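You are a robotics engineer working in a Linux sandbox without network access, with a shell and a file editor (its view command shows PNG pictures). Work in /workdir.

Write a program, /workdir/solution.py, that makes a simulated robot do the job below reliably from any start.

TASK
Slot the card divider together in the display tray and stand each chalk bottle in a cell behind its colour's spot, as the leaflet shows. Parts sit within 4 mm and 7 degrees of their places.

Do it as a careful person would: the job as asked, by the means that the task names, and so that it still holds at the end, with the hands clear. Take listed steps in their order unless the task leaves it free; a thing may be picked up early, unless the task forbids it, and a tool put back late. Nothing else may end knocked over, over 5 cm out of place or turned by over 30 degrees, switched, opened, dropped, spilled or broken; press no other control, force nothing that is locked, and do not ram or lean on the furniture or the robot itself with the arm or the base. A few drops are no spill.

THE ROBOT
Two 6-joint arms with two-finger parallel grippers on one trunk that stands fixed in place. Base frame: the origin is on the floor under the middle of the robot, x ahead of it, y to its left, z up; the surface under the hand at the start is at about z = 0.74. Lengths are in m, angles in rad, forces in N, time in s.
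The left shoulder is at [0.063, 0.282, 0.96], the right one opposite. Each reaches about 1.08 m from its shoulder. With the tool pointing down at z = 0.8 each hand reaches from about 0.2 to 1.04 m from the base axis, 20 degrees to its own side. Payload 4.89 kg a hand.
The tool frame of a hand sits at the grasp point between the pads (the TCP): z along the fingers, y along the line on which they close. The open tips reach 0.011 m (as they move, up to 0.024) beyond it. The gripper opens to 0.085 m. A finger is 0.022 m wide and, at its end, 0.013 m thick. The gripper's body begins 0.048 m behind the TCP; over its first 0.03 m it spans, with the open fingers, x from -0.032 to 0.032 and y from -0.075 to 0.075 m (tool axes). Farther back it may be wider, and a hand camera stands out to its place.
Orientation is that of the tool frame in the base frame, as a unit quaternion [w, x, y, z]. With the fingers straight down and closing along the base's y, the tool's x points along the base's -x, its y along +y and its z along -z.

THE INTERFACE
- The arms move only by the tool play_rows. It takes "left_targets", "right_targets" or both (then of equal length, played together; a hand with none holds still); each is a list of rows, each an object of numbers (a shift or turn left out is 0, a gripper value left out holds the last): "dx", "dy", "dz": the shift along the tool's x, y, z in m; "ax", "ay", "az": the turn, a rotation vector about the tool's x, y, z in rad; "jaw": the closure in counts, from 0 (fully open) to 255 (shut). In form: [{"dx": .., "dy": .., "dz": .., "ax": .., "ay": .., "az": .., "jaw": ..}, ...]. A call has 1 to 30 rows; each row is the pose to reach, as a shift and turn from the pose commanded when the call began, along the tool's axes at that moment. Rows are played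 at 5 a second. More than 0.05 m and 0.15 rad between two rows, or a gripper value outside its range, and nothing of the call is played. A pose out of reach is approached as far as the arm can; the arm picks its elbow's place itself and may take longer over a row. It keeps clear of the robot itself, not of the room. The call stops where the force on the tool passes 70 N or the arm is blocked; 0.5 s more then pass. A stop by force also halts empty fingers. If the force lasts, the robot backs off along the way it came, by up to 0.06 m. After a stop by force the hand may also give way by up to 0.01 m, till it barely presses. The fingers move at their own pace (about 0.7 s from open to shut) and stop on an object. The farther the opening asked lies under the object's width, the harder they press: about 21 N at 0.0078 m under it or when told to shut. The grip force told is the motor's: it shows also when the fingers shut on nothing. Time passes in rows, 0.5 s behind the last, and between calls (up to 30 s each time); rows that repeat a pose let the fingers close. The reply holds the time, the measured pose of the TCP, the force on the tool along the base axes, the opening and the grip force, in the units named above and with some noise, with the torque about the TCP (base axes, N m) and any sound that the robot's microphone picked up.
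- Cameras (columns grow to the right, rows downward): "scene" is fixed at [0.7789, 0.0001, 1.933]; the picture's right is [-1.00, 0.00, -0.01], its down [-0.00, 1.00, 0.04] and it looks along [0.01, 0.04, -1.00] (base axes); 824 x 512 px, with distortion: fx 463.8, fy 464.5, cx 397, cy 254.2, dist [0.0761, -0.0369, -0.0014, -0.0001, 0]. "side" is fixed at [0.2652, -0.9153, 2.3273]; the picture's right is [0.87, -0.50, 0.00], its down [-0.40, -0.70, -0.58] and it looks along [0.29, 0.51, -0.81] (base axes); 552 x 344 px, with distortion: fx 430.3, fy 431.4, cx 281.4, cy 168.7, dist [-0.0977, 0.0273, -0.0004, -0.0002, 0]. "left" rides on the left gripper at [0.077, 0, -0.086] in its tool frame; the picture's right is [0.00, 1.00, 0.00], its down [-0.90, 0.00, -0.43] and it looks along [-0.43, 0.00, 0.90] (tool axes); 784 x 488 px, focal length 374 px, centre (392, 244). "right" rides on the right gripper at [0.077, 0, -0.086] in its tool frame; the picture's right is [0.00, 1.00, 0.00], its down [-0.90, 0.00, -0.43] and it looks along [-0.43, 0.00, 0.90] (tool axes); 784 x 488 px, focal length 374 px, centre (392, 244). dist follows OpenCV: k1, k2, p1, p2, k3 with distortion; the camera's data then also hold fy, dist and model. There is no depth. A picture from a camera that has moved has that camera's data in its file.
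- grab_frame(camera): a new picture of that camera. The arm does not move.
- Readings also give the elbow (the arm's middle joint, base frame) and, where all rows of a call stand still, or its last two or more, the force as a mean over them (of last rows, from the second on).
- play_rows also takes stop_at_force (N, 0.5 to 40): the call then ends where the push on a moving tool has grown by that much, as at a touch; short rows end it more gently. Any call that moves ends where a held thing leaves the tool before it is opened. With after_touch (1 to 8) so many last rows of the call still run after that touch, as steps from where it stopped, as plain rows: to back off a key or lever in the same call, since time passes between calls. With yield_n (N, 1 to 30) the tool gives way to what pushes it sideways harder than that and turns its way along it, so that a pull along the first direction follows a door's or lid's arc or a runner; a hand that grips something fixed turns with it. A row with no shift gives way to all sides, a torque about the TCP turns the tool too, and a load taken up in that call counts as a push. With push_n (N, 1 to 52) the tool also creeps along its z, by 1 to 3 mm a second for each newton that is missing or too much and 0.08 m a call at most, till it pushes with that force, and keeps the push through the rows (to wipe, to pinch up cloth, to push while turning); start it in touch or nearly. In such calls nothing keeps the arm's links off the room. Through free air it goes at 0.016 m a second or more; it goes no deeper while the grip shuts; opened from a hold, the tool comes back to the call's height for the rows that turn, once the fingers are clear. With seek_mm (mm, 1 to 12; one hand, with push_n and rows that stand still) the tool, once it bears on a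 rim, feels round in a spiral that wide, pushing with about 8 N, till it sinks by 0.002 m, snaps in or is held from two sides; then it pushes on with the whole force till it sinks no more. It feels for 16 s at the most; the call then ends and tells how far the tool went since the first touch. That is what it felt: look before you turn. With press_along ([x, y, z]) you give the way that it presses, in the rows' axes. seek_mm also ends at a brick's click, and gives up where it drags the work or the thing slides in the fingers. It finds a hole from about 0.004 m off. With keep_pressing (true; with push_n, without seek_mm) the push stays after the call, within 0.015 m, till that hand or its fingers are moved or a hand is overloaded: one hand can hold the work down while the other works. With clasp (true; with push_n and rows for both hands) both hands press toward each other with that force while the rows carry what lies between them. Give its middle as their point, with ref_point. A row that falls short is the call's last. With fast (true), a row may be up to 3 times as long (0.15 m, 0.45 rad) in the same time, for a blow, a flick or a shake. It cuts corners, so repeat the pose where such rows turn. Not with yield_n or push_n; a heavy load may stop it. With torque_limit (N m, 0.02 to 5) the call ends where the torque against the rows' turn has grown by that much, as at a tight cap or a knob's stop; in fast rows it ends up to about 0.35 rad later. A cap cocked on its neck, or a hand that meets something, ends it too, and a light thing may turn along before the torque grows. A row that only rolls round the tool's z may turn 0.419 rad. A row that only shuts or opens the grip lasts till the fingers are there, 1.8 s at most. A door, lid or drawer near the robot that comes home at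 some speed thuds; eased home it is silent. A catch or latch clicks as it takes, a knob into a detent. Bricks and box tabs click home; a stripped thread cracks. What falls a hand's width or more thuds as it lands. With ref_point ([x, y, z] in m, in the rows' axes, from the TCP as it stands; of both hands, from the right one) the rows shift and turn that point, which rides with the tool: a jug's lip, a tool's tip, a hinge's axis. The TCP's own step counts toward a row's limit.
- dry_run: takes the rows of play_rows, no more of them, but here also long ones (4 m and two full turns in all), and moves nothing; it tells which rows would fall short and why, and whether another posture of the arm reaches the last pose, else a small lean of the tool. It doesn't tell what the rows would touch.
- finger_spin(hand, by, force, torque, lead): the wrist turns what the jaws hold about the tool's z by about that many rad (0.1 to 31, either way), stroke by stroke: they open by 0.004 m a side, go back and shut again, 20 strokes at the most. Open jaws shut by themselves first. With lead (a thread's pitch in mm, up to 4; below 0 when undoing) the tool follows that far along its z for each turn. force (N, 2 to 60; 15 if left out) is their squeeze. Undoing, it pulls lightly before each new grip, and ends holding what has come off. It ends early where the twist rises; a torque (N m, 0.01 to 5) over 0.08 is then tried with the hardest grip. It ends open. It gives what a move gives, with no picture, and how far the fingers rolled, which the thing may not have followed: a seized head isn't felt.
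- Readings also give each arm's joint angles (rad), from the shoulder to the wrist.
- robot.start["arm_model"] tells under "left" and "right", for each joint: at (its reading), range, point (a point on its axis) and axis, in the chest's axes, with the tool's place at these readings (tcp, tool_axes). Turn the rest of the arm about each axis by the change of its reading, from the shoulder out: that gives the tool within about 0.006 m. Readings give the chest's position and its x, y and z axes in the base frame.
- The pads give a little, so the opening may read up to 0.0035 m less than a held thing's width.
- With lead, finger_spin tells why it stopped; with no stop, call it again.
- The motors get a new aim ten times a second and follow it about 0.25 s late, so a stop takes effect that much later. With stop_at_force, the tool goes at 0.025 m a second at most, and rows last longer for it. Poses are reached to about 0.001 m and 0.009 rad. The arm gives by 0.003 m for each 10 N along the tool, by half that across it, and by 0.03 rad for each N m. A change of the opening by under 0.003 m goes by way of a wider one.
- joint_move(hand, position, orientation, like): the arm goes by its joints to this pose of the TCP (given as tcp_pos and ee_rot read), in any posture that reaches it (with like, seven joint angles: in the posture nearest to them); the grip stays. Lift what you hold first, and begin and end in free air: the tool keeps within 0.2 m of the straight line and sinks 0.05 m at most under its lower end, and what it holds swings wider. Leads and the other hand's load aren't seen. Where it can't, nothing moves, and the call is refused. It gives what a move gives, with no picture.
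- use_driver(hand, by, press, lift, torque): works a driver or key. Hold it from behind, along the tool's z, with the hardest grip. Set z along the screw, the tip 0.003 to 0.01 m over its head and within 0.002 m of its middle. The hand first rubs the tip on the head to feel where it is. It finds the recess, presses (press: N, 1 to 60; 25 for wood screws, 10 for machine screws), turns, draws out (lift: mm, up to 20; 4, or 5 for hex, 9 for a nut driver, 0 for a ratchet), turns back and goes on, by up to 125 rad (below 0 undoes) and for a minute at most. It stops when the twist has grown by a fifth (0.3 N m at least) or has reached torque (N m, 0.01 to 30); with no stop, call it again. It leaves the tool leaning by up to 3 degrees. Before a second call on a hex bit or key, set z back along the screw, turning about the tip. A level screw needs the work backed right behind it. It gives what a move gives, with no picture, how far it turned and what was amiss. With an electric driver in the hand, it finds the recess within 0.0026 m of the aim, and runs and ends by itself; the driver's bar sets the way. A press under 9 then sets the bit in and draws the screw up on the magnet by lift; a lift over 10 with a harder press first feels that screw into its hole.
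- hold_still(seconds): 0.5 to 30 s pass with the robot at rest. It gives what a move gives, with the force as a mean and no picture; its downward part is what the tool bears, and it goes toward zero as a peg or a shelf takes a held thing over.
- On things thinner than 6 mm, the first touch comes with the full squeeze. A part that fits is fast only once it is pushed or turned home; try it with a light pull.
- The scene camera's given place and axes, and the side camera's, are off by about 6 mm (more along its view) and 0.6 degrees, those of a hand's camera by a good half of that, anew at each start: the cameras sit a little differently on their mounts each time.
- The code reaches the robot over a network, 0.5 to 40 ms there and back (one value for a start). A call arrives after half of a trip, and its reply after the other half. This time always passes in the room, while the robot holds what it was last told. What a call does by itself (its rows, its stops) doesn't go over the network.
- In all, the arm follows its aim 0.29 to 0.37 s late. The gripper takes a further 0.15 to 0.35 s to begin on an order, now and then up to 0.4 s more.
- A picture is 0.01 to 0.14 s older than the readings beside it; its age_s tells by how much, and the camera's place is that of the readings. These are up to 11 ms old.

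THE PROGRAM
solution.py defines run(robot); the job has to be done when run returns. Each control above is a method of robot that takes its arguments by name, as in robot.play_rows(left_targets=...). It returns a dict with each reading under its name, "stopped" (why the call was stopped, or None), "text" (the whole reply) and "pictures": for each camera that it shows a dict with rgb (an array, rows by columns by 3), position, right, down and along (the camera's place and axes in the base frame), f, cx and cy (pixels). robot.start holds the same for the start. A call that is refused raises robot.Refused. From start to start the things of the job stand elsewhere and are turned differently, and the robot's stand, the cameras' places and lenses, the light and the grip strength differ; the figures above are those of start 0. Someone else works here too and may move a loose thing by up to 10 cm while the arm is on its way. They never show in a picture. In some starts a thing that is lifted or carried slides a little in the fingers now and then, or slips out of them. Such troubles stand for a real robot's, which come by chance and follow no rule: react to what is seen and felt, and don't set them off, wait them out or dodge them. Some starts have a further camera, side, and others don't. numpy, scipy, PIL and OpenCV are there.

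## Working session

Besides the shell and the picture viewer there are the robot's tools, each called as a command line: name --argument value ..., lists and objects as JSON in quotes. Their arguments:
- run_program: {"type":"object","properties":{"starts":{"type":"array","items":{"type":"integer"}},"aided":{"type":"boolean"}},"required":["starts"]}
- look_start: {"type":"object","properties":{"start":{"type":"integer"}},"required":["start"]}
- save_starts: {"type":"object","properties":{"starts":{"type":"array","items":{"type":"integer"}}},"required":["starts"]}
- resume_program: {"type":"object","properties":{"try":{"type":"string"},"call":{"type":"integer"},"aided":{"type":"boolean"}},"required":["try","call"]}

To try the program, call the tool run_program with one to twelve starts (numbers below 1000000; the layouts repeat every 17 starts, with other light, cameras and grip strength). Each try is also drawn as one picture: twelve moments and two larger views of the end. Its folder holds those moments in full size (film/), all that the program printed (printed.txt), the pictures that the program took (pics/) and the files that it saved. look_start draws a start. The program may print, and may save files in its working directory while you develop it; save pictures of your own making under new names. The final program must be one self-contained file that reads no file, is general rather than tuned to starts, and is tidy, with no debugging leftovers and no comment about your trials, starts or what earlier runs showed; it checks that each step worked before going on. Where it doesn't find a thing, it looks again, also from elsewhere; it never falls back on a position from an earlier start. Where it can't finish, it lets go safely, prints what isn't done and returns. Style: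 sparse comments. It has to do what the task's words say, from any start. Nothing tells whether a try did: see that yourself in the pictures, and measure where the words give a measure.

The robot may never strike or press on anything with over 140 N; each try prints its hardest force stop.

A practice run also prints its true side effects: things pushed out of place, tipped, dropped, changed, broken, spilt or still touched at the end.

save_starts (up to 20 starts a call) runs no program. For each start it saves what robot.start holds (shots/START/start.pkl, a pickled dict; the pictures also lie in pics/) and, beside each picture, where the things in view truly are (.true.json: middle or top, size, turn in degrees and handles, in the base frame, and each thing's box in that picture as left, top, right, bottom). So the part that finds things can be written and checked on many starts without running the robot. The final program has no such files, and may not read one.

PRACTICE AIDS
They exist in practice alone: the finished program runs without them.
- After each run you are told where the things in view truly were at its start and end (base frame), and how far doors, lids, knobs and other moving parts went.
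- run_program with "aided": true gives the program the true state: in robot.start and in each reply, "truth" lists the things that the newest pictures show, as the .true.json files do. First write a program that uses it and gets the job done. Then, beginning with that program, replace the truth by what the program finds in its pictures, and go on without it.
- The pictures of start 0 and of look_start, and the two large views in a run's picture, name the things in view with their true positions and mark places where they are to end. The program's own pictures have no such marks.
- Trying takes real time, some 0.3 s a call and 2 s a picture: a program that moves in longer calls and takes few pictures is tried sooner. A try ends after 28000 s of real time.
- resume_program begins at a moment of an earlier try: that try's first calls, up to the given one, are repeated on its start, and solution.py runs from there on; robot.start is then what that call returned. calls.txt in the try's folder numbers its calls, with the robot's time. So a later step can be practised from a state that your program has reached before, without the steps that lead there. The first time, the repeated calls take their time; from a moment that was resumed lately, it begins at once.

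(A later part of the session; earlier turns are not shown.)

```bash
cd /workdir; ls runs | tail -30; wc -l solution.py; md5sum solution.py; ls runs/032_start101
```

```text
028_start7
028_start8
029_start1
029_start10
029_start2
029_start3
029_start4
029_start5
029_start6
029_start9
030_start31
030_start4
030_start8
030_start9
031_start1
031_start2
031_start4
031_start5
032_start100
032_start101
032_start102
032_start103
032_start104
032_start105
032_start106
032_start107
032_start108
032_start109
032_start110
032_start111
1817 solution.py
cab4a130d176ffaa25ab6038f27c0568  solution.py
calls.txt
film
film.png
pics
printed.txt
solution.py
```

```bash
cd /workdir; for s in 100 101 102 103 104 105 106 107 108 109 110 111; do echo "== $s"; cat runs/032_start$s/printed.txt | head -20; grep -n -i -E "left the tool|leaves|thud|slip|blocked|refus" runs/032_start$s/calls.txt | cut -c1-220 | head -10; done; head -5 runs/032_start101/calls.txt | cut -c1-300
```

```text
== 100
The divider is built and all bottles stand in their cells.
== 101
The divider is built and all bottles stand in their cells.
== 102
The divider is built and all bottles stand in their cells.
== 103
The divider is built and all bottles stand in their cells.
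== 104
The divider is built and all bottles stand in their cells.
== 105
The divider is built and all bottles stand in their cells.
== 106
The divider is built and all bottles stand in their cells.
== 107
The divider is built and all bottles stand in their cells.
== 108
The divider is built and all bottles stand in their cells.
== 109
The divider is built and all bottles stand in their cells.
== 110
The divider is built and all bottles stand in their cells.
== 111
The divider is built and all bottles stand in their cells.
1 4.2 s play_rows
2 8.5 s play_rows
3 8.5 s grab_frame
4 11.5 s play_rows
5 11.5 s grab_frame
```

View /workdir/runs/032_start101/film.png

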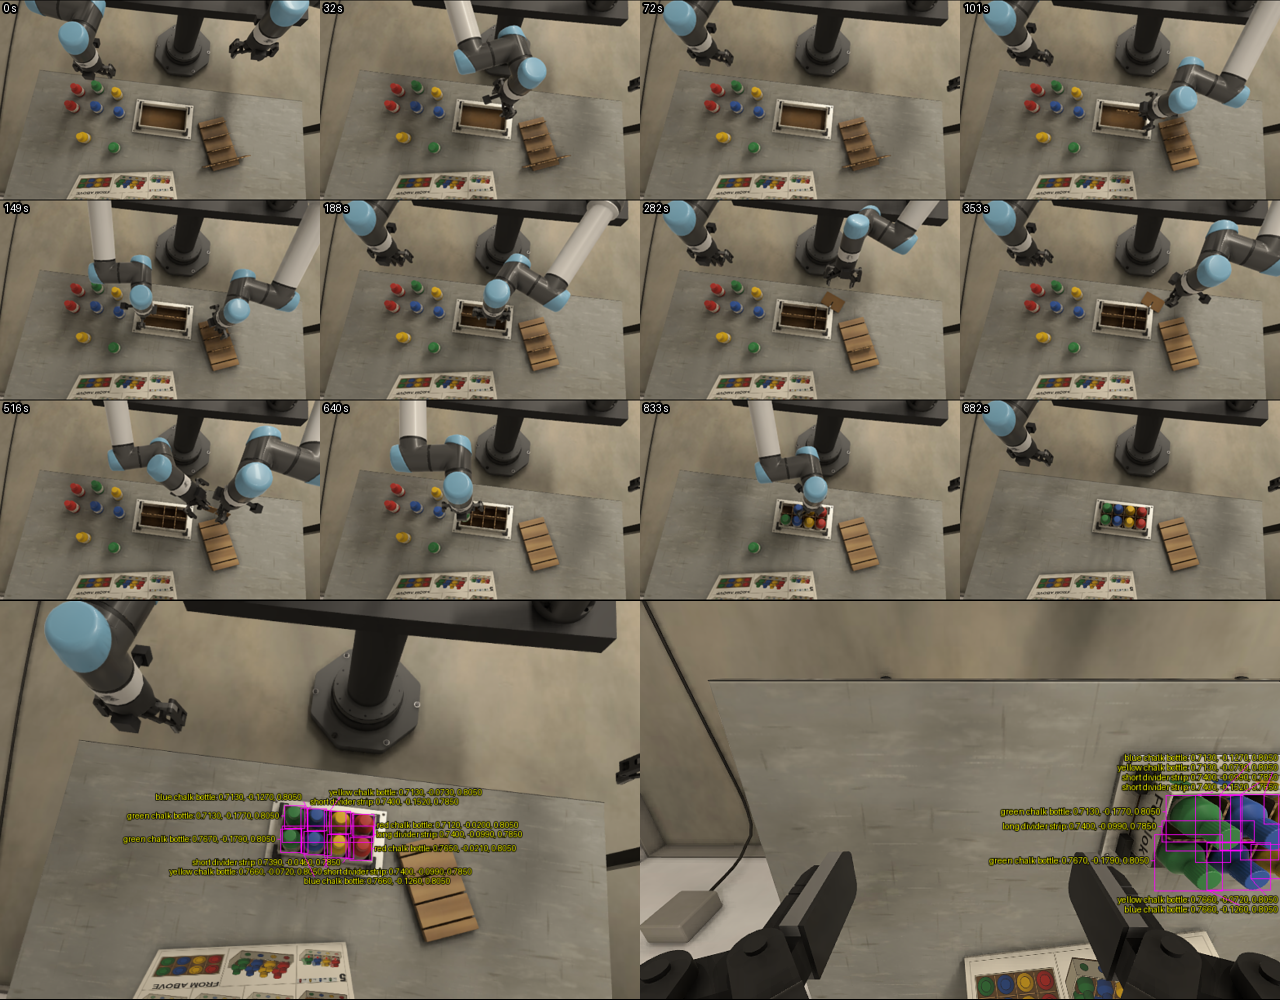

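```bash
cd /workdir; for s in 100 101 102 103 104 105 106 107 108 109 110 111; do echo -n "$s: "; wc -l < runs/032_start$s/calls.txt | tr '\n' ' '; ls runs/032_start$s/pics | grep -c png | tr '\n' ' '; tail -1 runs/032_start$s/calls.txt; done; awk '{$1="";$2="";$3="";print}' runs/032_start101/calls.txt | sort | uniq -c | sort -rn | head -20; ls runs/032_start101/pics | head -20; ls runs/032_start101/film
```

```text
100: 271 54 271 588.3 s play_rows
101: 387 85 387 882.2 s play_rows
102: 331 74 331 717.2 s play_rows
103: 271 54 271 595.2 s play_rows
104: 270 54 270 586.7 s play_rows
105: 314 66 314 672.6 s play_rows
106: 332 59 332 710.5 s play_rows
107: 293 57 293 627.4 s play_rows
108: 319 72 319 701.6 s play_rows
109: 333 74 333 730.8 s play_rows
110: 273 54 273 612.6 s play_rows
111: 277 54 277 620.2 s play_rows
    306    play_rows
     81    grab_frame
000_left.json
000_left.png
000_right.json
000_right.png
000_scene.json
000_scene.png
000_side.json
000_side.png
004_right.json
004_right.png
006_right.json
006_right.png
009_right.json
009_right.png
011_right.json
011_right.png
014_right.json
014_right.png
016_right.json
016_right.png
00_0s.png
01_32s.png
02_72s.png
03_101s.png
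04_149s.png
05_188s.png
06_282s.png
07_353s.png
08_516s.png
09_640s.png
10_833s.png
11_882s.png
```

```bash
cd /workdir; wc -l src/*.py; cat src/h_job.py
```

```text
  150 src/a_base.py
  216 src/b_view.py
  110 src/c_tray.py
   91 src/d_strips.py
  141 src/e_bottles.py
  162 src/f_strays.py
  228 src/g_hand.py
  719 src/h_job.py
 1817 total


class Job:
    def __init__(self, robot):
        readings = dict(robot.start)
        self.left, self.right = Hand(robot, "left", readings), Hand(robot, "right", readings)
        self.tray = self.spots = self.block = self.emptied = None
        self.grooves, self.strays, self.slotted, self.divider = [0, 1, 2, 3], [], [], {}
        self.steadying, self.fumbles = False, 0
        self.bottles, self.cells = [], {}

    def do(self):
        self.left.park()
        self.measure_tray()
        self.set_long_strip()
        for slot in (1, 0, -1):
            self.set_short_strip(slot)
        self.true_up_divider()
        self.left.park()
        for _ in range(3):
            self.fill_cells()
            if self.check_cells():
                return
        raise Trouble("not all bottles stand in the middle of their cells")

    def undone(self):
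        strips = [f"{4 - len(self.slotted)} of the 4 strips"] if len(self.slotted) < 4 else []
        return strips + ([f"{8 - len(self.cells)} of the 8 bottles"] if len(self.cells) < 8 else [])

    def clear_hands(self):
        for hand in (self.left, self.right):
            try:
                if hand.holding and np.linalg.norm(hand.aim - hand.source[0]) > 0.01:
                    hand.put_back()
                elif hand.holding or hand.aim[2] < 0.88:
                    hand.release()
                hand.park()
            except (Trouble, Lost, hand.robot.Refused):
                print(f"The {hand.side} hand could not be taken clear.")

    def strips(self):
        standing = [self.block.strip(groove) for groove in self.grooves]
        return standing + [self.seat(slot) for slot in self.slotted] + self.strays

    def things(self, but=None):
        """Points on all that is known to be on the table."""
        boxes = [skin(thing.corners()) for thing in self.strips() + [self.block]]
        bottles = [bottle.skin() for bottle in self.bottles + list(self.cells.values()) if bottle is not but]
        return np.concatenate([self.tray.skin()] + boxes + bottles)

    def feel_down(self, hand, tcp, enough, nudges, force=5):
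        """Lowers the tool to tcp, and tries beside it (mm) while it meets something more than enough above."""
        for nudge in nudges:
            goal = tcp + self.tray.axes @ [*nudge, 0] / 1000
            if np.any(nudge):
                hand.go(at_height(goal, hand.aim[2] + 0.004), step=0.003, rest=1)
            if hand.go(goal, step=0.004, touch=force) or hand.tcp[2] < tcp[2] + enough:
                return True
        return False

    # The tray

    def measure_tray(self):
        for target in ((0.8, -0.1), (0.8, 0.08), (0.8, -0.28), (0.95, -0.05), (0.65, -0.05)):
            tray = find_tray(self.right.look_at(np.array([*target, RIM]), 0.34))
            if tray:
                break
        else:
            raise Trouble("the tray was not found")
        groups = []
        for hand in (self.right, self.left):
            views = []
            for extra in (0.0, 0.04):
                poses = ((0, 12, 0.22, 0.08), (0, 12, 0.22, -0.08), (70 * hand.sign, -10, 0.26, 0),
                         (-60 * hand.sign, -10, 0.26, 0), (-115 * hand.sign, -15, 0.26, 0))
                views += [hand.look_at(tray.point(0, aside), distance + extra, yaw, lean)
                          for yaw, lean, distance, aside in poses]
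                fitted = calibrate(tray, [views])
                if fitted:
                    break
            else:
                raise Trouble(f"the {hand.side} camera could not be matched to the tray")
            tray = fitted
            groups.append(views)
            hand.park()
        self.tray = calibrate(tray, groups) or tray
        self.right.mount, self.left.mount = (views[0].mount for views in groups)
        self.spots = read_spots(self.tray, sum(groups, []))
        if not self.spots:
            self.spots = read_spots(self.tray, [self.left.look_at(self.tray.point(-0.055, 0, -0.03), 0.24, 0, 35)])
        if not self.spots:
            raise Trouble("the colour spots could not be read")

    # The divider

    def seat(self, slot):
        """The place of the short strip in a slot (1, 0, -1 from the left), or of the long strip (None)."""
        top = self.tray.point(0, (slot or 0) * PITCH, STRIP_HEIGHT - TRAY_DEPTH)
        return Strip(LONG, top, turn(self.tray.yaw - 90)) if slot is None else Strip(SHORT, top, self.tray.axes)

    def search_block(self):
        for target in ((0.82, 0.3), (0.8, 0.48), (0.9, 0.15), (0.7, 0.2), (0.97, 0.4)):
            view = self.left.look_at(np.array([*target, TABLE]), 0.42)
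            self.block = find_block(view, self.grooves, self.strays, self.tray)
            if self.block:
                return
        raise Trouble("the block with the strips was not found")

    def block_unmoved(self, view, leeway):
        before, self.block = self.block, find_block(view, self.grooves, self.strays, self.tray, self.block)
        return self.block and np.abs(self.block.corners() - before.corners()).max() < leeway

    def strip_grasp(self, point, yaws, seat, leans):
        """The tool's pose for pinching an upright strip there that also suits its seat."""
        def cost(angles):
            axes, later = tool(*angles), tool(seat.yaw, angles[1])
            tcp = tcp_for(point, axes)
            slack = min(self.left.slack(tcp, axes), self.left.slack(tcp + 0.1 * UP, axes),
                        self.left.slack(tcp_for(seat.top + 0.09 * UP, later), later))
            return angles[1] + 3 * abs(angles[2]) + 20000 * max(0.0, 0.011 - slack)

        axes = tool(*min(itertools.product(yaws, leans, (0, -3, 3, -6, 6, -9, 9)), key=cost))
        return tcp_for(point, axes), axes

    def poise(self, tcp, axes):
        self.left.travel(self.left.drawn_in(tcp + 0.06 * UP, axes), axes, 0.032)

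    def pinch(self, strip, tcp, seat):
        """Comes down on an upright strip and grips it; gives the tool's pose that would put it in its seat."""
        hand = self.left
        if hand.go(tcp, step=0.006, touch=5):
            yaw, lean, _ = tool_angles(hand.axes)
            offset = (strip.top - hand.tcp) @ hand.axes * [1, 0, 1]
            later = tool(seat.yaw, lean - strip.pitch * np.cos(np.radians(yaw - strip.yaw)))
            if hand.grip(*CARD_WIDTHS):
                self.fumbles = 0
                return seat.top - later @ offset, later
        hand.set_jaw(0.03)
        hand.rise(0.06)
        return None

    def choices(self, strays):
        """The grooves whose strips can be pinched beside these fallen ones, each with the depth; deepest first."""
        points = np.concatenate([np.zeros((0, 3))] + [skin(stray.corners(), 0.004) for stray in strays])
        axes = tool(self.block.yaw - 90)
        tcps = {(groove, bite): tcp_for(self.block.strip(groove).point(0, 0, -bite), axes)
                for bite in (STRIP_BITE, 0.006, 0.001, -0.003) for groove in self.grooves}
        return [choice for choice, tcp in tcps.items() if hand_room(tcp, axes, (0.032, CARD), points) > 0.001]

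    def take_strip(self, seat, leans):
        """Grips the next strip in the block."""
        hand = self.left
        for _ in range(6):
            if not self.block:
                self.search_block()
            if not self.choices(self.strays):
                break
            groove, bite = self.choices(self.strays)[0]
            face = hand.look_at(self.block.strip(groove).top, 0.15 if groove else 0.19, self.block.yaw, 5)
            if not self.block_unmoved(face, 0.02):
                continue
            usual = self.block.strip(groove)
            strip = fit_strip(usual, [face], [0.006, 0.006, 0.001, 2, 1], (26, 14, 8, 4, 3))
            if not strip:
                self.block = None
                continue
            # A strip that leans in its groove is gripped over the groove, so that the fingers right it.
            aside = (strip.top - usual.top) @ usual.axes[:, 1]
            point = strip.point(0, np.clip(aside, -0.0015, 0.0015) - aside, -bite)
            tcp, axes = self.strip_grasp(point, (strip.yaw, strip.yaw + 180), seat, leans)
            self.poise(tcp, axes)
            edge_on = hand.look()
            if not self.block_unmoved(edge_on, 0.006):
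                continue
            strip = fit_strip(strip, [face, edge_on], [0.002, 0.002, 0.001, 1, 2], (6, 4, 3)) or strip
            pose = self.pinch(strip, tcp, seat)
            if pose:
                self.grooves.remove(groove)
                self.emptied = strip
                return pose
            if groove:
                self.grooves.sort(key=lambda other: other == groove)
        raise Trouble("no strip could be taken from the block")

    def carry_strip(self, seat, leans, lower):
        """Takes a strip to its seat and lowers it there; one that slips away or jams is sought and taken anew."""
        left, place = self.left, None
        for _ in range(14):
            if place is None and self.strays and not self.choices(self.strays):
                place = self.strays.pop().middle
            stray = place is not None and self.search_strip(seat, place)
            if stray and seat.length == SHORT and stray.within(seat):
                left.travel(seat.top + 0.1 * UP, self.steepest(seat.top, seat.yaw))
                return
            try:
                pose = self.take_stray(stray, seat, leans) if stray else self.take_strip(seat, leans)
                if pose:
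                    tcp, axes = pose
                    left.rise(0.1 if left.aim[2] < 0.9 else 0.01)
                    left.travel(tcp + self.tray.axes @ [0, 0.07, 0.1], axes, level=0.915)
                    left.go(tcp + 0.1 * UP)
                    if lower(tcp):
                        return
                    left.put_back()
                place = None if stray in self.strays else left.tcp
            except Lost as lost:
                place = lost.place
                left.rise(0.04)
                if not self.steadying:
                    self.right.park()
        raise Trouble("a strip could not be brought to its place")

    def set_long_strip(self):
        left, right, seat = self.left, self.right, self.seat(None)
        nudges = [(0, y) for y in (0, 2, -2, 4, -4, 6, -6)]
        self.carry_strip(seat, (20, 25, 30), lambda tcp: self.feel_down(left, tcp - 0.004 * UP, 0.028, nudges, 4))
        left.source = left.aim, left.aim_axes
        # It can't stand alone, so the right hand holds it until a short strip crosses it.
        axes = tool(self.tray.yaw + 90)
        tcp = tcp_for(seat.point(0.085, 0, -0.01), axes)
        right.travel(tcp + 0.07 * UP, axes, 0.022)
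        if not right.go(tcp, step=0.006, touch=5):
            raise Trouble("the long strip is not where it was set down")
        right.settle(tcp, self.tray.axes[:, 0])
        right.set_jaw(0.007)
        left.set_jaw(0.016)
        if not right.grip(*CARD_WIDTHS):
            raise Trouble("the right hand missed the long strip")
        left.rise(0.06)
        self.slotted.append(None)
        self.steadying = True

    def see_divider(self, slots, views):
        """The strips of these slots as they stand; None for one that doesn't show."""
        def clear_of_hand(points):
            return np.linalg.norm(points - self.right.tcp, axis=1) > 0.04

        spread = [0.002, 0.003, 0.002 if len(views) > 1 else 0.0005, 3, 0.5]
        for slot in slots:
            guess = self.divider.get(slot) or self.seat(slot)
            self.divider[slot] = fit_strip(guess, views, spread, (16, 8, 4, 3), clear_of_hand)
        return [self.divider[slot] for slot in slots]

    def set_short_strip(self, slot):
        left, right, seat = self.left, self.right, self.seat(slot)
        for yaw, aside in ((0, 0.03), (-25, 0.05), (20, 0.06)):
            long, = self.see_divider([None], [left.look_at(seat.point(0, aside), 0.17, yaw, 5)])
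            if long:
                break
        else:
            raise Trouble("the long strip doesn't stand in the tray")
        shift = np.clip((long.point(-slot * PITCH) - seat.top) @ self.tray.axes, -0.002, 0.002)
        seat = seat.moved(shift * [0.5, 1, 0])

        def lower(tcp):
            nudges = [(0, 0), (1.5, 0), (-1.5, 0), (0, 1.5), (0, -1.5), (3, 0), (-3, 0), (4.5, 0), (-4.5, 0)]
            if not self.feel_down(left, tcp + 0.048 * UP, 0.002, nudges):
                return False
            if self.steadying:
                right.set_jaw(0.006)
            return self.feel_down(left, at_height(left.aim, tcp[2] + 0.028), 0.003, nudges[:7], 7)

        self.carry_strip(seat, (0, 10, 15, 20, 25, 30, 35), lower)
        left.set_jaw(0.012)
        left.rise(0.03)
        if not self.press(seat.top):
            raise Trouble("a short strip would not go down in its slot")
        self.slotted.append(slot)
        if self.steadying:
            self.steadying = False
            right.set_jaw(0.018)
            right.rise(0.06)
            right.park()

    def steepest(self, point, yaw):
        """The tool's axes that lean least for working at the point."""
        options = (tool(yaw, lean) for lean in (0, 10, 20))
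        return next((axes for axes in options if self.left.slack(point + 0.07 * UP, axes) > 0.012), tool(yaw, 30))

    def press(self, point):
        """Pushes the divider down there with the shut fingertips; tells whether it is flush."""
        hand = self.left
        hand.set_jaw(0.0)
        tcp = point - tip_reach(0) * hand.aim_axes[:, 2] + 0.011 * abs(hand.aim_axes[2, 0]) * UP
        hand.go(at_height(tcp, hand.aim[2]), rest=0)
        for force in (5, 10, 18):
            hand.go(tcp - 0.006 * UP, step=0.003, touch=force)
            flush = hand.tcp[2] < tcp[2] + 0.0015
            hand.rise(0.06 if flush else 0.004)
            if flush:
                return True
        return False

    def true_up_divider(self):
        """Measures the divider; pinches a strip that stands askew into line and presses one that stands high."""
        hand, slots, middle, felt_flush = self.left, [None, 1, 0, -1], self.seat(None).top, []
        for attempt, leeway in enumerate((0.0028, 0.0028, 0.0032, 0.0036)):
            sides = (0, 5), (-60, -5), (-130, 5)
            views = [hand.look_at(middle, 0.22, yaw + 10 * attempt, lean) for yaw, lean in sides]
            self.tray = refit_tray(self.tray, views)
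            if not all(self.see_divider(slots, views)):
                continue
            faults = []
            for slot, end in itertools.product(slots, (1, -1)):
                seat, strip = self.seat(slot), self.divider[slot]
                along = end * (seat.length / 2 - 0.024)
                _, aside, up = (strip.point(along) - seat.point(along)) @ seat.axes
                high = up > 0.0025 and (slot, end) not in felt_flush
< truncated lines 318-447 >
...(tcp - 0.1 * axes[:, 2], axes, 0.03, rest=0)
            right.go(tcp - 0.04 * axes[:, 2])
            if right.go(tcp, step=0.005, touch=4) and right.grip(*CARD_WIDTHS):
                left.release()
                left.back_off(0.09)
                left.park()
                return True
            right.set_jaw(0.03)
            right.back_off(0.09)
        right.park()
        left.put_back()
        return False

    def hand_back(self, strip, grip, seat, leans):
        """The right hand holds the strip upright by its corner, and the left one pinches it."""
        left, right = self.left, self.right
        upright = Strip(strip.length, self.meeting(), turn(75 - heading(grip[1][:, 2])))
        for _ in range(4):
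            right.go(upright.point(*grip[0]), upright.axes @ grip[1])
            axes = right.axes @ grip[1].T
            strip = Strip(strip.length, right.tcp - axes @ grip[0], axes)
            pictures = [Lines(left.look_at(strip.middle, 0.27, yaw, lean)) for yaw, lean in ((-30, 40), (-60, 35))]
            likeness, strip = fit_loose_strip(strip, pictures, (10, 4, 1.5), (1, 0, 1, 0, 1, 0))
            if likeness > 0.4:
                grip = (right.tcp - strip.top) @ strip.axes, strip.axes.T @ right.axes
            if likeness > 0.4 and abs(strip.pitch) < 3:
                yaw = strip.yaw + 180 * (strip.axes[1, 0] > 0)
                tcp, axes = self.strip_grasp(strip.point(0, 0, -STRIP_BITE), [yaw], seat, leans)
                self.poise(tcp, axes)
                pose = self.pinch(strip, tcp, seat)
                if pose:
                    right.release()
                    right.back_off(0.07)
                    right.park()
                    return pose
        left.park()
        right.put_back()
        raise Lost(right.tcp)

    def plan_pushes(self, stray, things):
        """Ways to shove the strip to the open table, each as the middle of an edge and the shift; best first."""
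        body, options = skin(stray.corners(), 0.012), []
        solid, footprint = cKDTree(things), cKDTree(things[:, :2])
        edges = [stray.point(side * stray.length / 2, 0, -STRIP_HEIGHT / 2) for side in (1, -1)]
        edges += [stray.top, stray.point(0, 0, -STRIP_HEIGHT)]
        for edge, way in itertools.product(edges, (0.05, 0.08, 0.12, 0.17)):
            shift = way * flat(heading(stray.middle - edge))
            gaps = [solid.query(body + s * shift + 0.008 * UP)[0].min() for s in np.linspace(0, 1, 9)]
            end = (body + shift)[:, :2]
            if min(gaps) > min(0.005, gaps[0] - 0.002) and np.all(np.abs(end - (0.81, 0.2)) < (0.24, 0.42)):
                room = np.minimum(footprint.query(end)[0], 0.03)
                far = max(0.0, stray.middle[0] + shift[0] - 0.88)
                options.append((0.1 * way + 0.3 * far - room.min() - room.mean(), edge, shift))
        return [option[1:] for option in sorted(options, key=first)]

    def push_stray(self, stray, things):
        hand, around = self.left, np.concatenate([things, skin(stray.corners())])
        for edge, shift in self.plan_pushes(stray, things):
            start = edge - 0.02 * unit(shift)
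            outwards = np.cross(flat(hand.bearing(start)), UP)
            for level, lean, spin in itertools.product((0, JIG_PLATE, BLOCK[2]), (0, 15, 30), (0, 180, 90, 270)):
                axes = rot(np.radians(lean) * outwards) @ tool(heading(shift) + spin)
                tip = at_height(start, TABLE + level + 0.003 + 0.013 * np.sin(np.radians(lean)))
                tcp = tip - tip_reach(0) * axes[:, 2]
                path = [tcp + s * (shift + 0.008 * unit(shift)) for s in np.linspace(0, 1, 9)]
                clear = (hand.reaches(p, axes, 0.004) and hand_room(p, axes, (0.0,), things) > 0.002 for p in path)
                if TABLE + level < edge[2] and hand_room(tcp, axes, (0.0,), around) > 0.002 and all(clear):
                    hand.travel(hand.drawn_in(tcp + 0.06 * UP, axes), axes, 0.0)
                    hovering = hand.go(tcp - 0.0045 * UP, step=0.003, touch=3)
                    hand.slide(path[-1] - tcp, None if hovering and level == BLOCK[2] else 2)
                    hand.rise(0.05)
                    return True
        return False

    # The bottles

    def survey_bottles(self, wide):
        """Finds the bottles that stand or lie on the table; if wide, also farther off, in the tray or against it."""
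        targets = [(0.72, -0.22), (0.72, -0.48), (0.93, -0.48), (0.93, -0.22)]
        if wide:
            targets += [(0.9, 0), (0.82, 0.17), (0.65, 0.15), (0.62, -0.08), (0.6, -0.35), (0.75, -0.68), (1.02, -0.35)]
        views = [self.right.look_at(np.array([x, y, TABLE + 0.07]), 0.38, 0, 30 * max(0.0, x - 0.72))
                 for x, y in targets]
        placed = list(self.cells.values())
        self.bottles = find_bottles(views, placed, functools.partial(bottle_on_table, self.tray))
        if wide:
            self.bottles += find_bottles(views, placed + self.bottles, bottle_anywhere)

    def cap_grasp(self, bottle, foot):
        """The tool's axes for taking the bottle by its cap and for standing it on foot."""
        things = self.things(bottle)
        plans = [(lean, self.right.best_turn(bottle.point(CAP_BITE), lean, 0.048, things, 0.14),
                  self.right.best_turn(foot + CAP_BITE * UP, lean, 0.038, things, 0.12))
                 for lean in (0, 10, 15, 20, 25, 30, 35, 40)]
        _, taking, setting = min(plans, key=lambda plan: plan[0] + plan[1][0] + plan[2][0])
        return taking[1], setting[1]

    def take_bottle(self, bottle, foot):
        """Grips the bottle if it is still about there; gives the tool's pose that would stand it on foot."""
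        hand = self.right
        for _ in range(3):
            axes, later = self.cap_grasp(bottle, foot)
            hand.travel(hand.drawn_in(tcp_for(bottle.point(CAP_BITE), axes) + 0.06 * UP, axes), axes, 0.085, 0.93)
            if self.tray.covers(bottle.foot):
                break
            view = hand.look()
            seen = refit_bottle(bottle, [view])
            if min(seen.shares([view]), default=0) < 0.85:
                return None
            moved, bottle.foot = np.linalg.norm(seen.foot - bottle.foot), seen.foot
            if moved < 0.01:
                break
        tcp = tcp_for(bottle.point(CAP_BITE), axes)
        hand.go(tcp + 0.045 * UP, jaw=0.04 if self.tray.covers(bottle.foot) else 0.048)
        if hand.go(tcp, step=0.006, touch=4):
            offset = (bottle.foot - hand.tcp) @ hand.axes * [1, 0, 1]
            if hand.grip(0.022, 0.031):
                return foot - later @ offset, later
        hand.set_jaw(0.044)
        return None

    def cell_floor(self, row, column):
        """The middle of a cell between the walls and the strips as they stand."""
        middle = self.tray.cell(row, column)
        for slot in (None, 2 - column, 1 - column):
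            if slot in self.divider:
                strip, seat = self.divider[slot], self.seat(slot)
                along, across = (middle - seat.top) @ seat.axes[:, 0], seat.axes[:, 1]
                middle = middle + 0.4 * ((strip.point(along) - seat.point(along)) @ across) * across
        return middle

    def inspect_cell(self, cell, view):
        """Notes the bottle that stands in the cell; tells whether there is one."""
        middle = self.tray.cell(*cell)
        self.cells.pop(cell, None)
        bottle = bottle_in_cell(Bottle(self.spots[cell[1]], middle), [view])
        if bottle and np.linalg.norm(bottle.foot - middle) < 0.012:
            self.cells[cell] = bottle
        return cell in self.cells

    def filled(self, cell):
        return cell in self.cells and np.linalg.norm(self.cells[cell].foot - self.tray.cell(*cell)) < 0.0028

    def carry_bottle(self, bottle, tcp, axes):
        """Lowers the held bottle to the tool's pose and lets go; if it won't go in, sets it back."""
        hand = self.right
        if bottle in self.bottles:
            self.bottles.remove(bottle)
            hand.rise(CARRY - hand.aim[2], 0.025)
            hand.go(hand.drawn_in(at_height(tcp, CARRY), axes), axes)
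            hand.go(tcp + 0.1 * UP)
        else:
            hand.go(tcp + 0.005 * UP, axes, step=0.002)
        nudges = [(0, 0)] + [r * flat(yaw)[:2] for r in (2.5, 5) for yaw in (0, 180, 90, 270)]
        if not self.feel_down(hand, tcp - 0.005 * UP, 0.035, nudges, 4):
            hand.put_back()
            return False
        hand.release()
        hand.rise(0.04)
        hand.go(hand.drawn_in(tcp + 0.075 * UP, axes), jaw=0.06)
        return True

    def stand_in_cell(self, bottle, cell):
        """One try at it, from the table or from elsewhere in the cell."""
        hand, foot = self.right, self.cell_floor(*cell)
        with contextlib.suppress(Lost):
            pose = self.take_bottle(bottle, foot)
            if pose and self.carry_bottle(bottle, *pose) and self.inspect_cell(cell, hand.look()):
                return
        self.bottles = []
        self.inspect_cell(cell, hand.look_at(foot + 0.1 * UP, 0.18))

    def fill_cells(self):
        """Works on the cells till each is filled or has had its share of tries."""
        tries = dict.fromkeys(CELLS, 0)
        while todo := [cell for cell in CELLS if not self.filled(cell) and tries[cell] < 10]:
            cell, bottle = self.next_bottle(todo, tries)
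            tries[cell] += 1
            if bottle.standing:
                self.stand_in_cell(bottle, cell)
            else:
                self.right_bottle(bottle)
        if not all(map(self.filled, CELLS)):
            raise Trouble("a bottle could not be brought to its cell")

    def next_bottle(self, todo, tries):
        """The cell to work on and the bottle for it; looks about while not all bottles are accounted for."""
        def options():
            pairs = [(cell, self.cells[cell]) for cell in todo if cell in self.cells]
            return pairs or [(cell, b) for cell in todo for b in self.bottles if b.paint == self.spots[cell[1]]]

        # What blocks the tray goes first; a fallen bottle waits till there is more room around it.
        def rank(option):
            cell, bottle = option
            in_tray = self.tray.covers(bottle.point(0.055))
            return tries[cell] // 3, not in_tray, not bottle.standing, cell[0], bottle.foot[0]

        if not options():
            self.survey_bottles(wide=False)
            if len(self.bottles) + len(self.cells) < len(CELLS):
                self.survey_bottles(wide=True)
        if not options():
            self.survey_bottles(wide=True)
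        if not options():
            raise Trouble(f"no {self.spots[todo[0][1]]} bottle was found")
        return min(options(), key=rank)

    def plan_regrip(self, bottle, things):
        """At what height and lean against its axis to grip a fallen bottle, and the tool's axes; or None."""
        hand, plans = self.right, []
        heights = (BODY_BITE, CAP_BITE) if bottle.axis[2] > 0.5 else (BODY_BITE, HEEL_BITE)
        for height, lean, side, spin in itertools.product(heights, (0, 20, 35, 40, 45, 50, 70, 90, 105, 120, 135, 145),
                                                          (1, -1), range(0, 360, 10)):
            point, axes = bottle.point(height), bottle.axes @ tool(spin, side * lean)
            if axes[2, 2] < -0.5 and abs(axes[2, 1]) < 0.55 and (height == CAP_BITE or lean >= 35):
                cost = hand.strain(point, axes, opening_for(height), things, 0.1) + 25 * abs(axes[2, 1]) + lean / 3
                cost += 25 * (lean > 50) + 15 * (height == HEEL_BITE)
                cost += 40 * hand.has_missed(tcp_for(point, axes), axes)
                plans.append((cost, height, side * lean, axes))
        cost, *plan = min(plans, key=first)
        return plan if cost < 110 else None

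    def plan_setdown(self, height, lean, things):
        """The tool's pose that stands a bottle so gripped on a free place, or else lays it there."""
        if abs(lean) <= 50:
            level, room, swings = height, 0.09, range(-150, 151, 15)
        else:
            level, room, swings = BODY, 0.13, (90, 135, -135, -90) if lean > 0 else (90, 45, -45, -90)
            lean -= 90 * np.sign(lean)
        options, footprint = [], cKDTree(things[:, :2])
        for place in itertools.product((0.7, 0.78, 0.86), np.arange(-0.55, -0.15, 0.07)):
            goal = at_height(place, TABLE + level)
            strain, axes = self.right.best_turn(goal, lean, opening_for(height), things, 0.1, swings)
            crowding = max(0.0, room - footprint.query(place)[0])
            options.append((strain + 1500 * crowding + 200 * np.hypot(goal[0] - 0.78, goal[1] + 0.36), goal, axes))
        _, goal, axes = min(options, key=first)
        return tcp_for(goal, axes), axes

    def right_bottle(self, bottle):
        """Stands a fallen bottle up on a free place, or first lays it there so that the arm can."""
        hand = self.right
        self.bottles.remove(bottle)
        things, self.bottles = self.things(), []
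        swings = (0, -30) if bottle.lying else (0, -70, 70)
        views = [hand.look_at(bottle.point(0.055), 0.24, hand.bearing(bottle.foot) + swing) for swing in swings]
        bottle = refit_bottle(bottle, views)
        plan = bottle.shows(views) and self.plan_regrip(bottle, things)
        if not plan:
            return
        height, lean, axes = plan
        goal, later = self.plan_setdown(height, lean, things)
        tcp, opening = tcp_for(bottle.point(height), axes), opening_for(height)
        hand.travel(hand.drawn_in(tcp + 0.08 * UP, axes), axes, opening, 0.97)
        with contextlib.suppress(Lost):
            if not hand.go(tcp, step=0.005, touch=4):
                hand.rise(0.001)
            if hand.aim[2] < tcp[2] + 0.012 and hand.grip(opening - 0.026, opening - 0.014):
                goal = goal + later @ axes.T @ (hand.aim - tcp)
                hand.travel(goal + 0.03 * UP, later, level=0.895 + max(height, CAP[1][0] - height))
                hand.go(goal - 0.012 * UP, step=0.003, touch=3)
            else:
                hand.misses.append((tcp, axes))
            hand.set_jaw(opening + 0.002)
            hand.go(hand.aim - 0.05 * hand.aim_axes[:, 2] + 0.02 * UP, step=0.015, rest=0)

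    def check_cells(self):
        for column in range(4):
            target = (self.tray.cell(0, column) + self.tray.cell(1, column)) / 2 + 0.1 * UP
            view = self.right.look_at(target, 0.17, 0, -10)
            for row in (0, 1):
                self.inspect_cell((row, column), view)
        return all(map(self.filled, CELLS))


def run(robot):
    job = Job(robot)
    try:
        job.do()
        print("The divider is built and all bottles stand in their cells.")
    except Exception as trouble:
        print(f"Not finished: {trouble}. Still to place: {' and '.join(job.undone()) or 'nothing'}.")
    job.clear_hands()
```

```bash
cd /workdir; python3 -c "
from PIL import Image
for name,ss in (('a',(102,105,106)),('b',(107,108,109))):
    ims=[Image.open(f'runs/032_start{s}/film.png').crop((0,0,1280,600)) for s in ss]
    o=Image.new('RGB',(1280,1800))
    for i,m in enumerate(ims): o.paste(m,(0,600*i))
    o.save(f'dev/r32_{name}.png')
"
```

```text
(no output)
```

View /workdir/dev/r32_a.png

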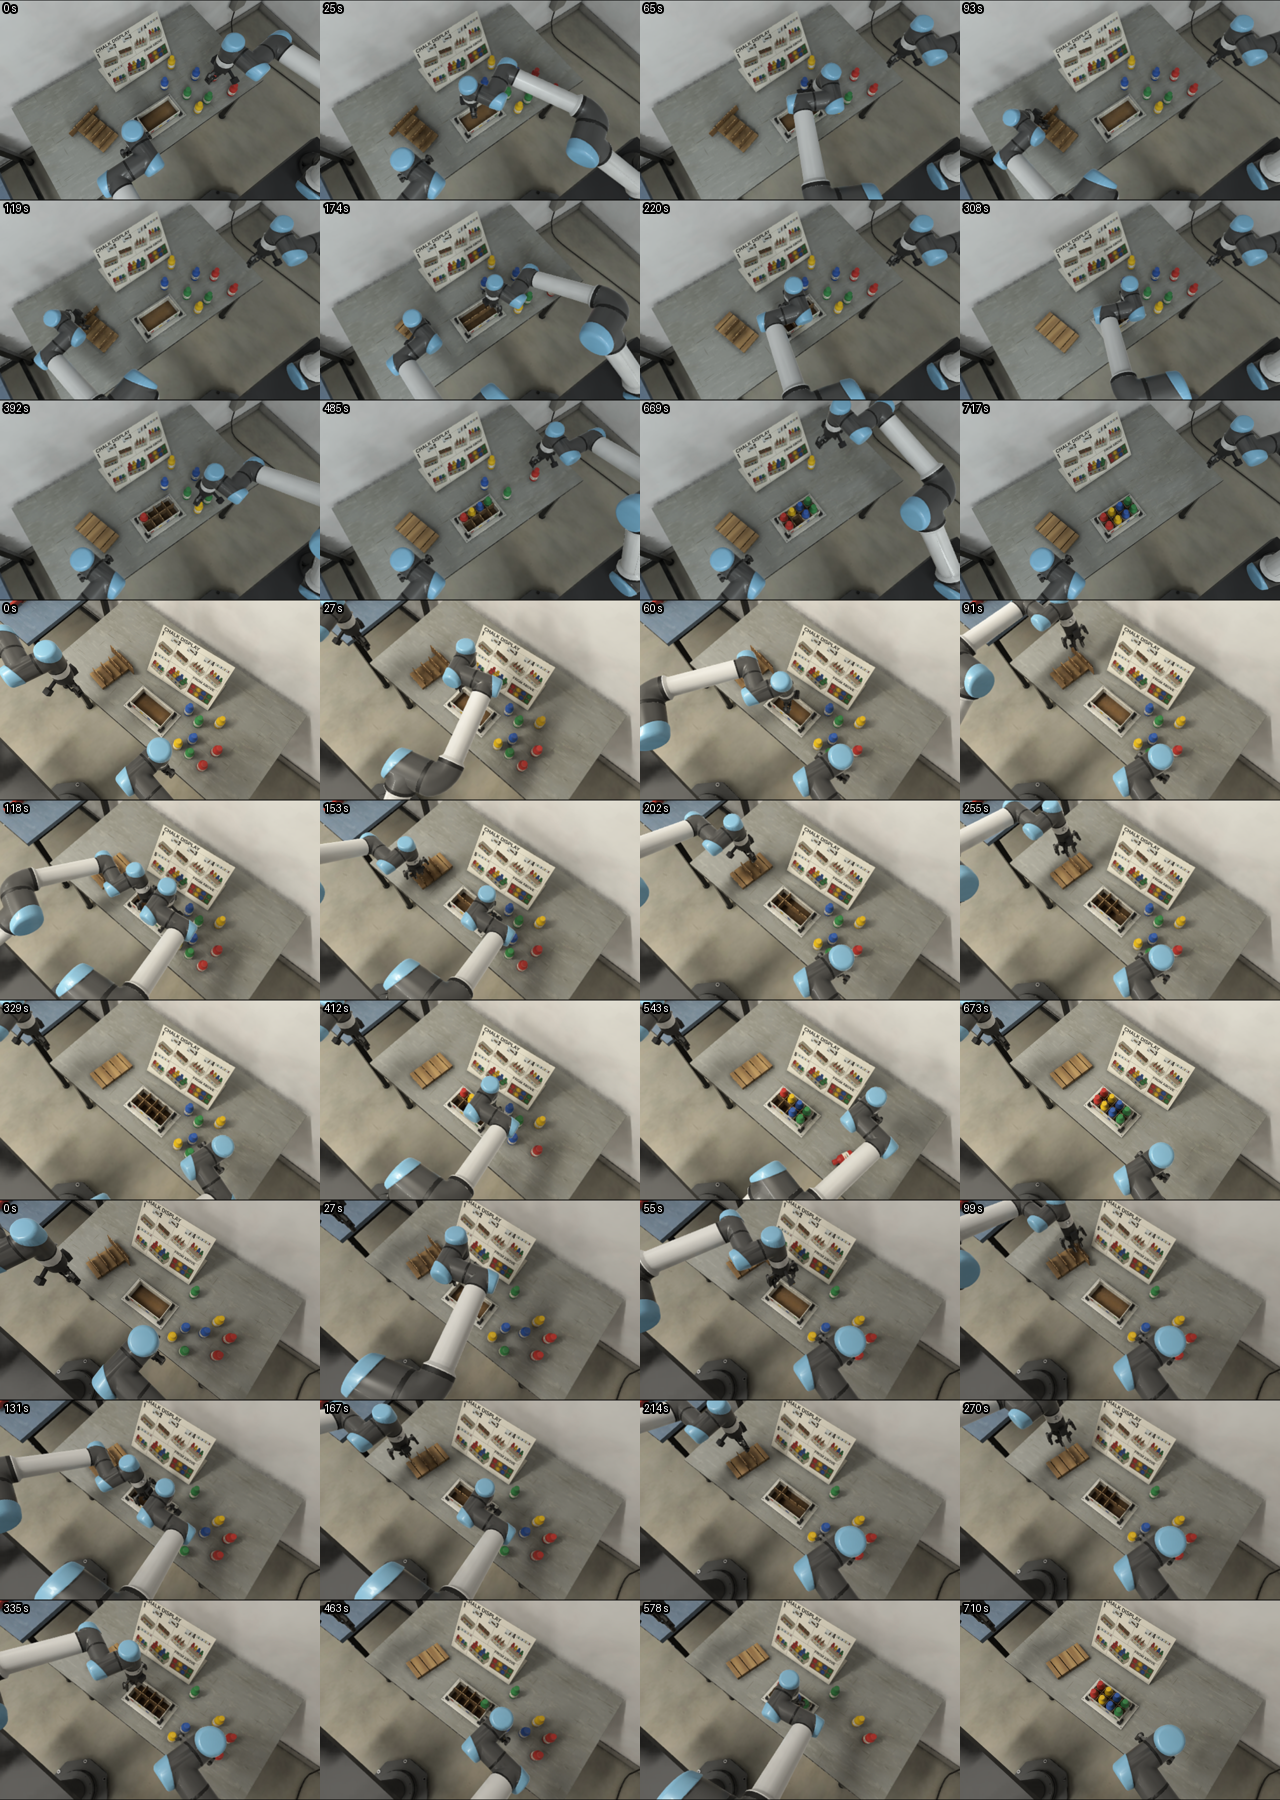

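View /workdir/dev/r32_b.png

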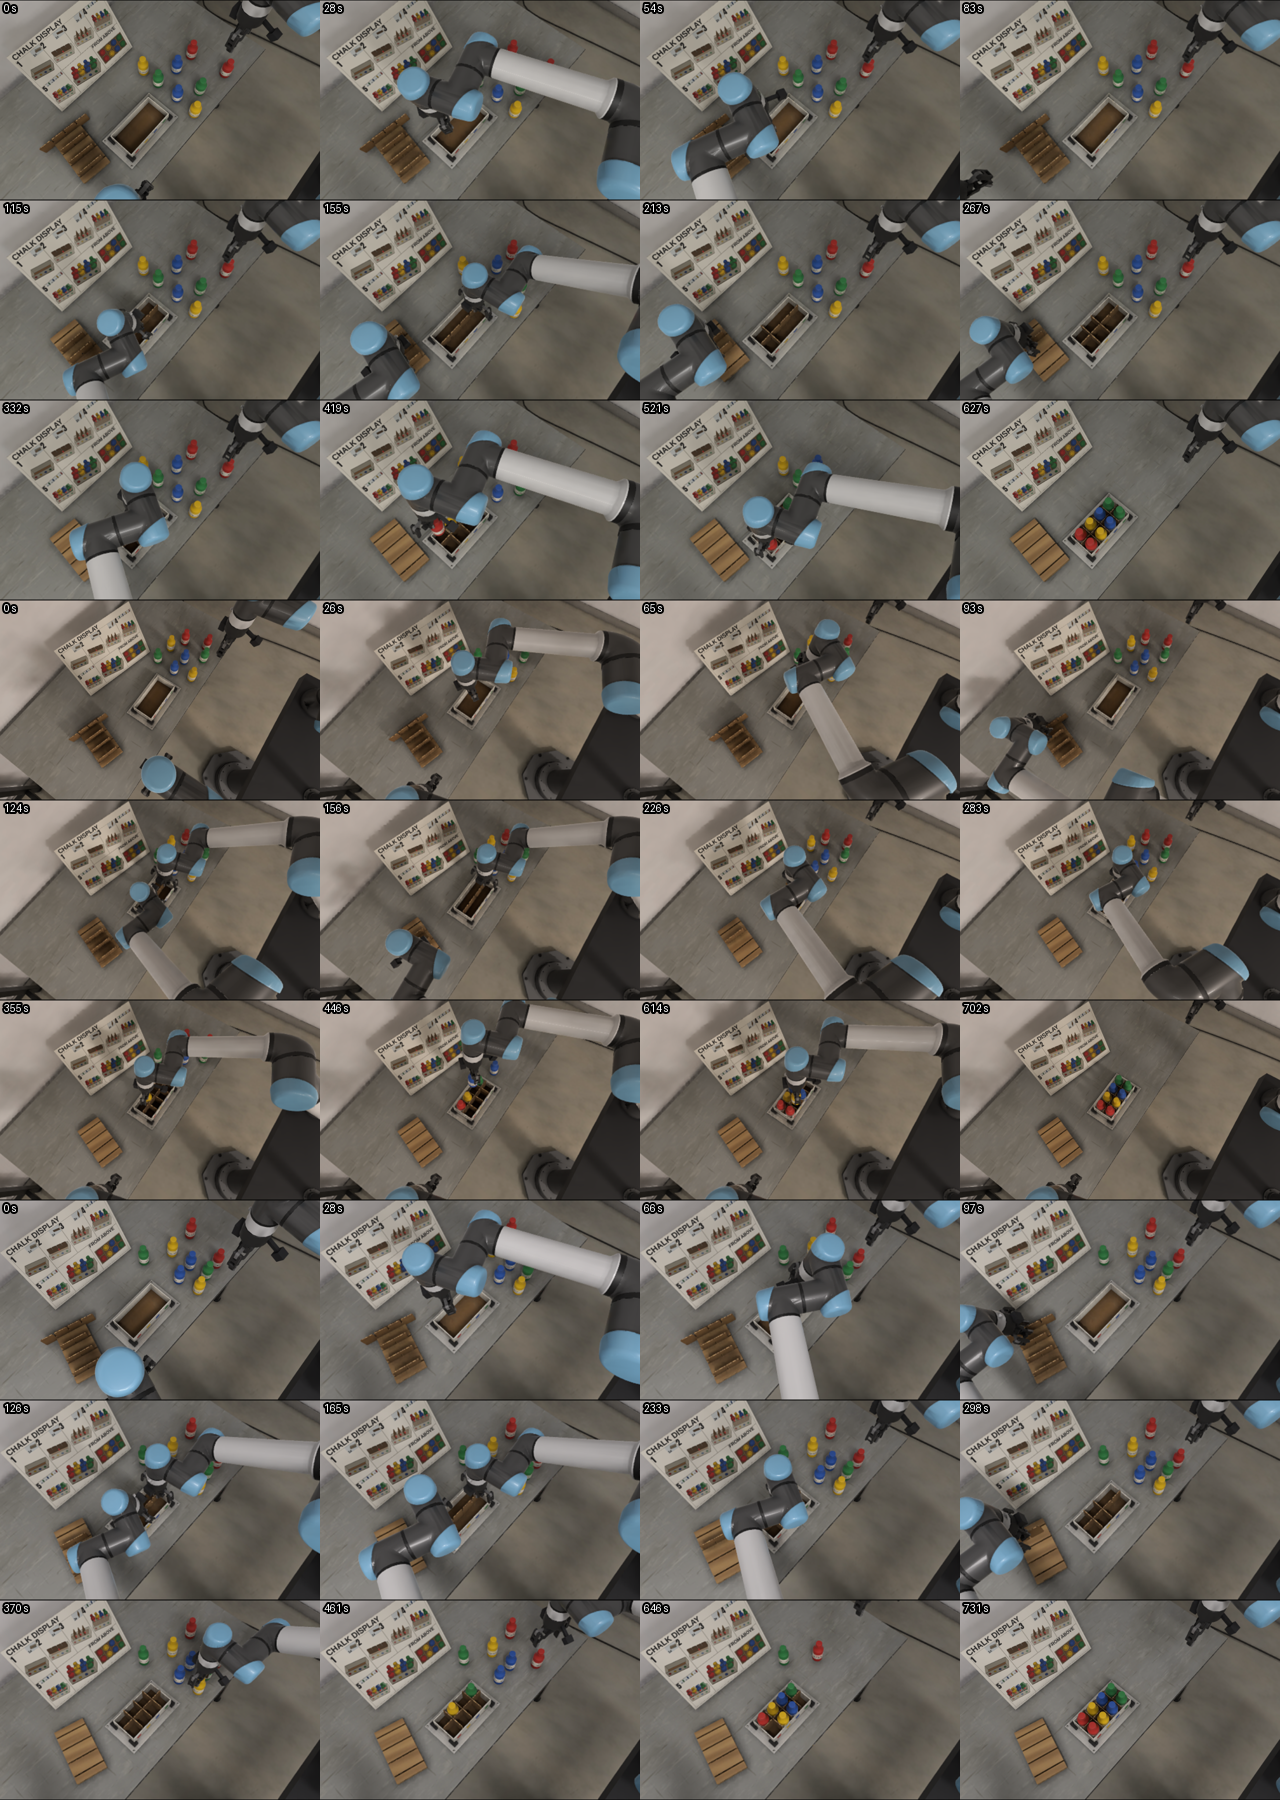

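```bash
cd /workdir; cat > dev/sheet.py <<'EOF'
import sys,glob,os
from PIL import Image, ImageDraw
run,lo,hi,out=sys.argv[1],int(sys.argv[2]),int(sys.argv[3]),sys.argv[4]
fs=[f for f in sorted(glob.glob(f'runs/{run}/pics/*.png')) if lo<=int(os.path.basename(f)[:3])<=hi]
w,h=245,152;cols=7
o=Image.new('RGB',(w*cols,h*((len(fs)+cols-1)//cols)))
for i,f in enumerate(fs):
    m=Image.open(f).convert('RGB').resize((w,h));ImageDraw.Draw(m).text((3,3),os.path.basename(f)[:-4],fill=(255,255,0))
    o.paste(m,(w*(i%cols),h*(i//cols)))
o.save(out)
EOF
for s in 100 102 105 106 107 108 109; do echo -n "$s: "; ls runs/032_start$s/pics/*.png | xargs -n1 basename | sed 's/_left.png/L/;s/_right.png/R/' | tail -n +14 | tr '\n' ' '; echo; done
python3 dev/sheet.py 032_start102 28 999 dev/s102.png; python3 dev/sheet.py 032_start108 120 999 dev/s108.png; python3 dev/sheet.py 032_start109 120 999 dev/s109.png
```

```text
100: 033L 036L 043L 045L 049L 073L 077L 082L 109L 113L 118L 138L 142L 147L 165L 167L 169L 175R 177R 179R 181R 185R 197R 200R 212R 215R 228R 231R 243R 246R 258R 261R 273R 276R 288R 291R 303R 305R 307R 309R 311R 
102: 033L 035L 042L 044L 048L 058L 060L 086L 091L 096L 122L 126L 131L 150L 155L 159L 177L 179L 182L 186R 188R 191R 193R 196R 208R 212R 224R 227R 239R 242R 254R 258R 270R 273R 279R 281R 284R 286R 288R 291R 303R 306R 312R 314R 316R 319R 321R 324R 336R 339R 345R 347R 349R 351R 354R 357R 368R 370R 373R 375R 377R 
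105: 033L 036L 043L 045L 049L 072L 076L 081L 108L 112L 117L 137L 141L 146L 164L 166L 168L 174R 176R 178R 180R 184R 196R 199R 211R 215R 227R 230R 242R 245R 252R 254R 256R 258R 260R 264R 275R 279R 290R 294R 305R 309R 313R 328R 330R 332R 334R 337R 349R 351R 353R 355R 357R 
106: 033L 036L 043L 045L 049L 076L 081L 086L 112L 116L 121L 141L 145L 150L 168L 170L 172L 210L 212L 214L 220R 222R 224R 226R 230R 242R 252R 256R 268R 271R 283R 286R 298R 301R 313R 323R 326R 338R 341R 353R 356R 368R 370R 372R 374R 376R 
107: 033L 036L 043L 045L 049L 078L 082L 087L 113L 117L 122L 141L 146L 150L 169L 171L 173L 188L 190L 192L 198R 200R 202R 204R 208R 220R 223R 235R 238R 250R 254R 265R 269R 281R 284R 296R 299R 311R 314R 326R 328R 330R 332R 334R 
108: 032L 034L 041L 043L 047L 070L 075L 080L 106L 111L 115L 135L 140L 144L 162L 165L 167L 172R 174R 176R 178R 182R 194R 197R 209R 213R 225R 228R 240R 243R 255R 258R 266R 268R 270R 272R 275R 278R 290R 293R 299R 302R 304R 306R 308R 311R 323R 326R 332R 334R 337R 339R 341R 344R 356R 358R 360R 362R 364R 
109: 033L 036L 043L 045L 049L 072L 076L 081L 108L 112L 117L 137L 141L 146L 154L 156L 176L 178L 181L 186R 189R 191R 193R 196R 209R 212R 218R 221R 223R 225R 227R 230R 242R 246R 258R 261R 273R 276R 288R 291R 297R 299R 302R 304R 306R 309R 321R 324R 331R 333R 336R 338R 340R 343R 355R 358R 369R 372R 374R 376R 378R 
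```

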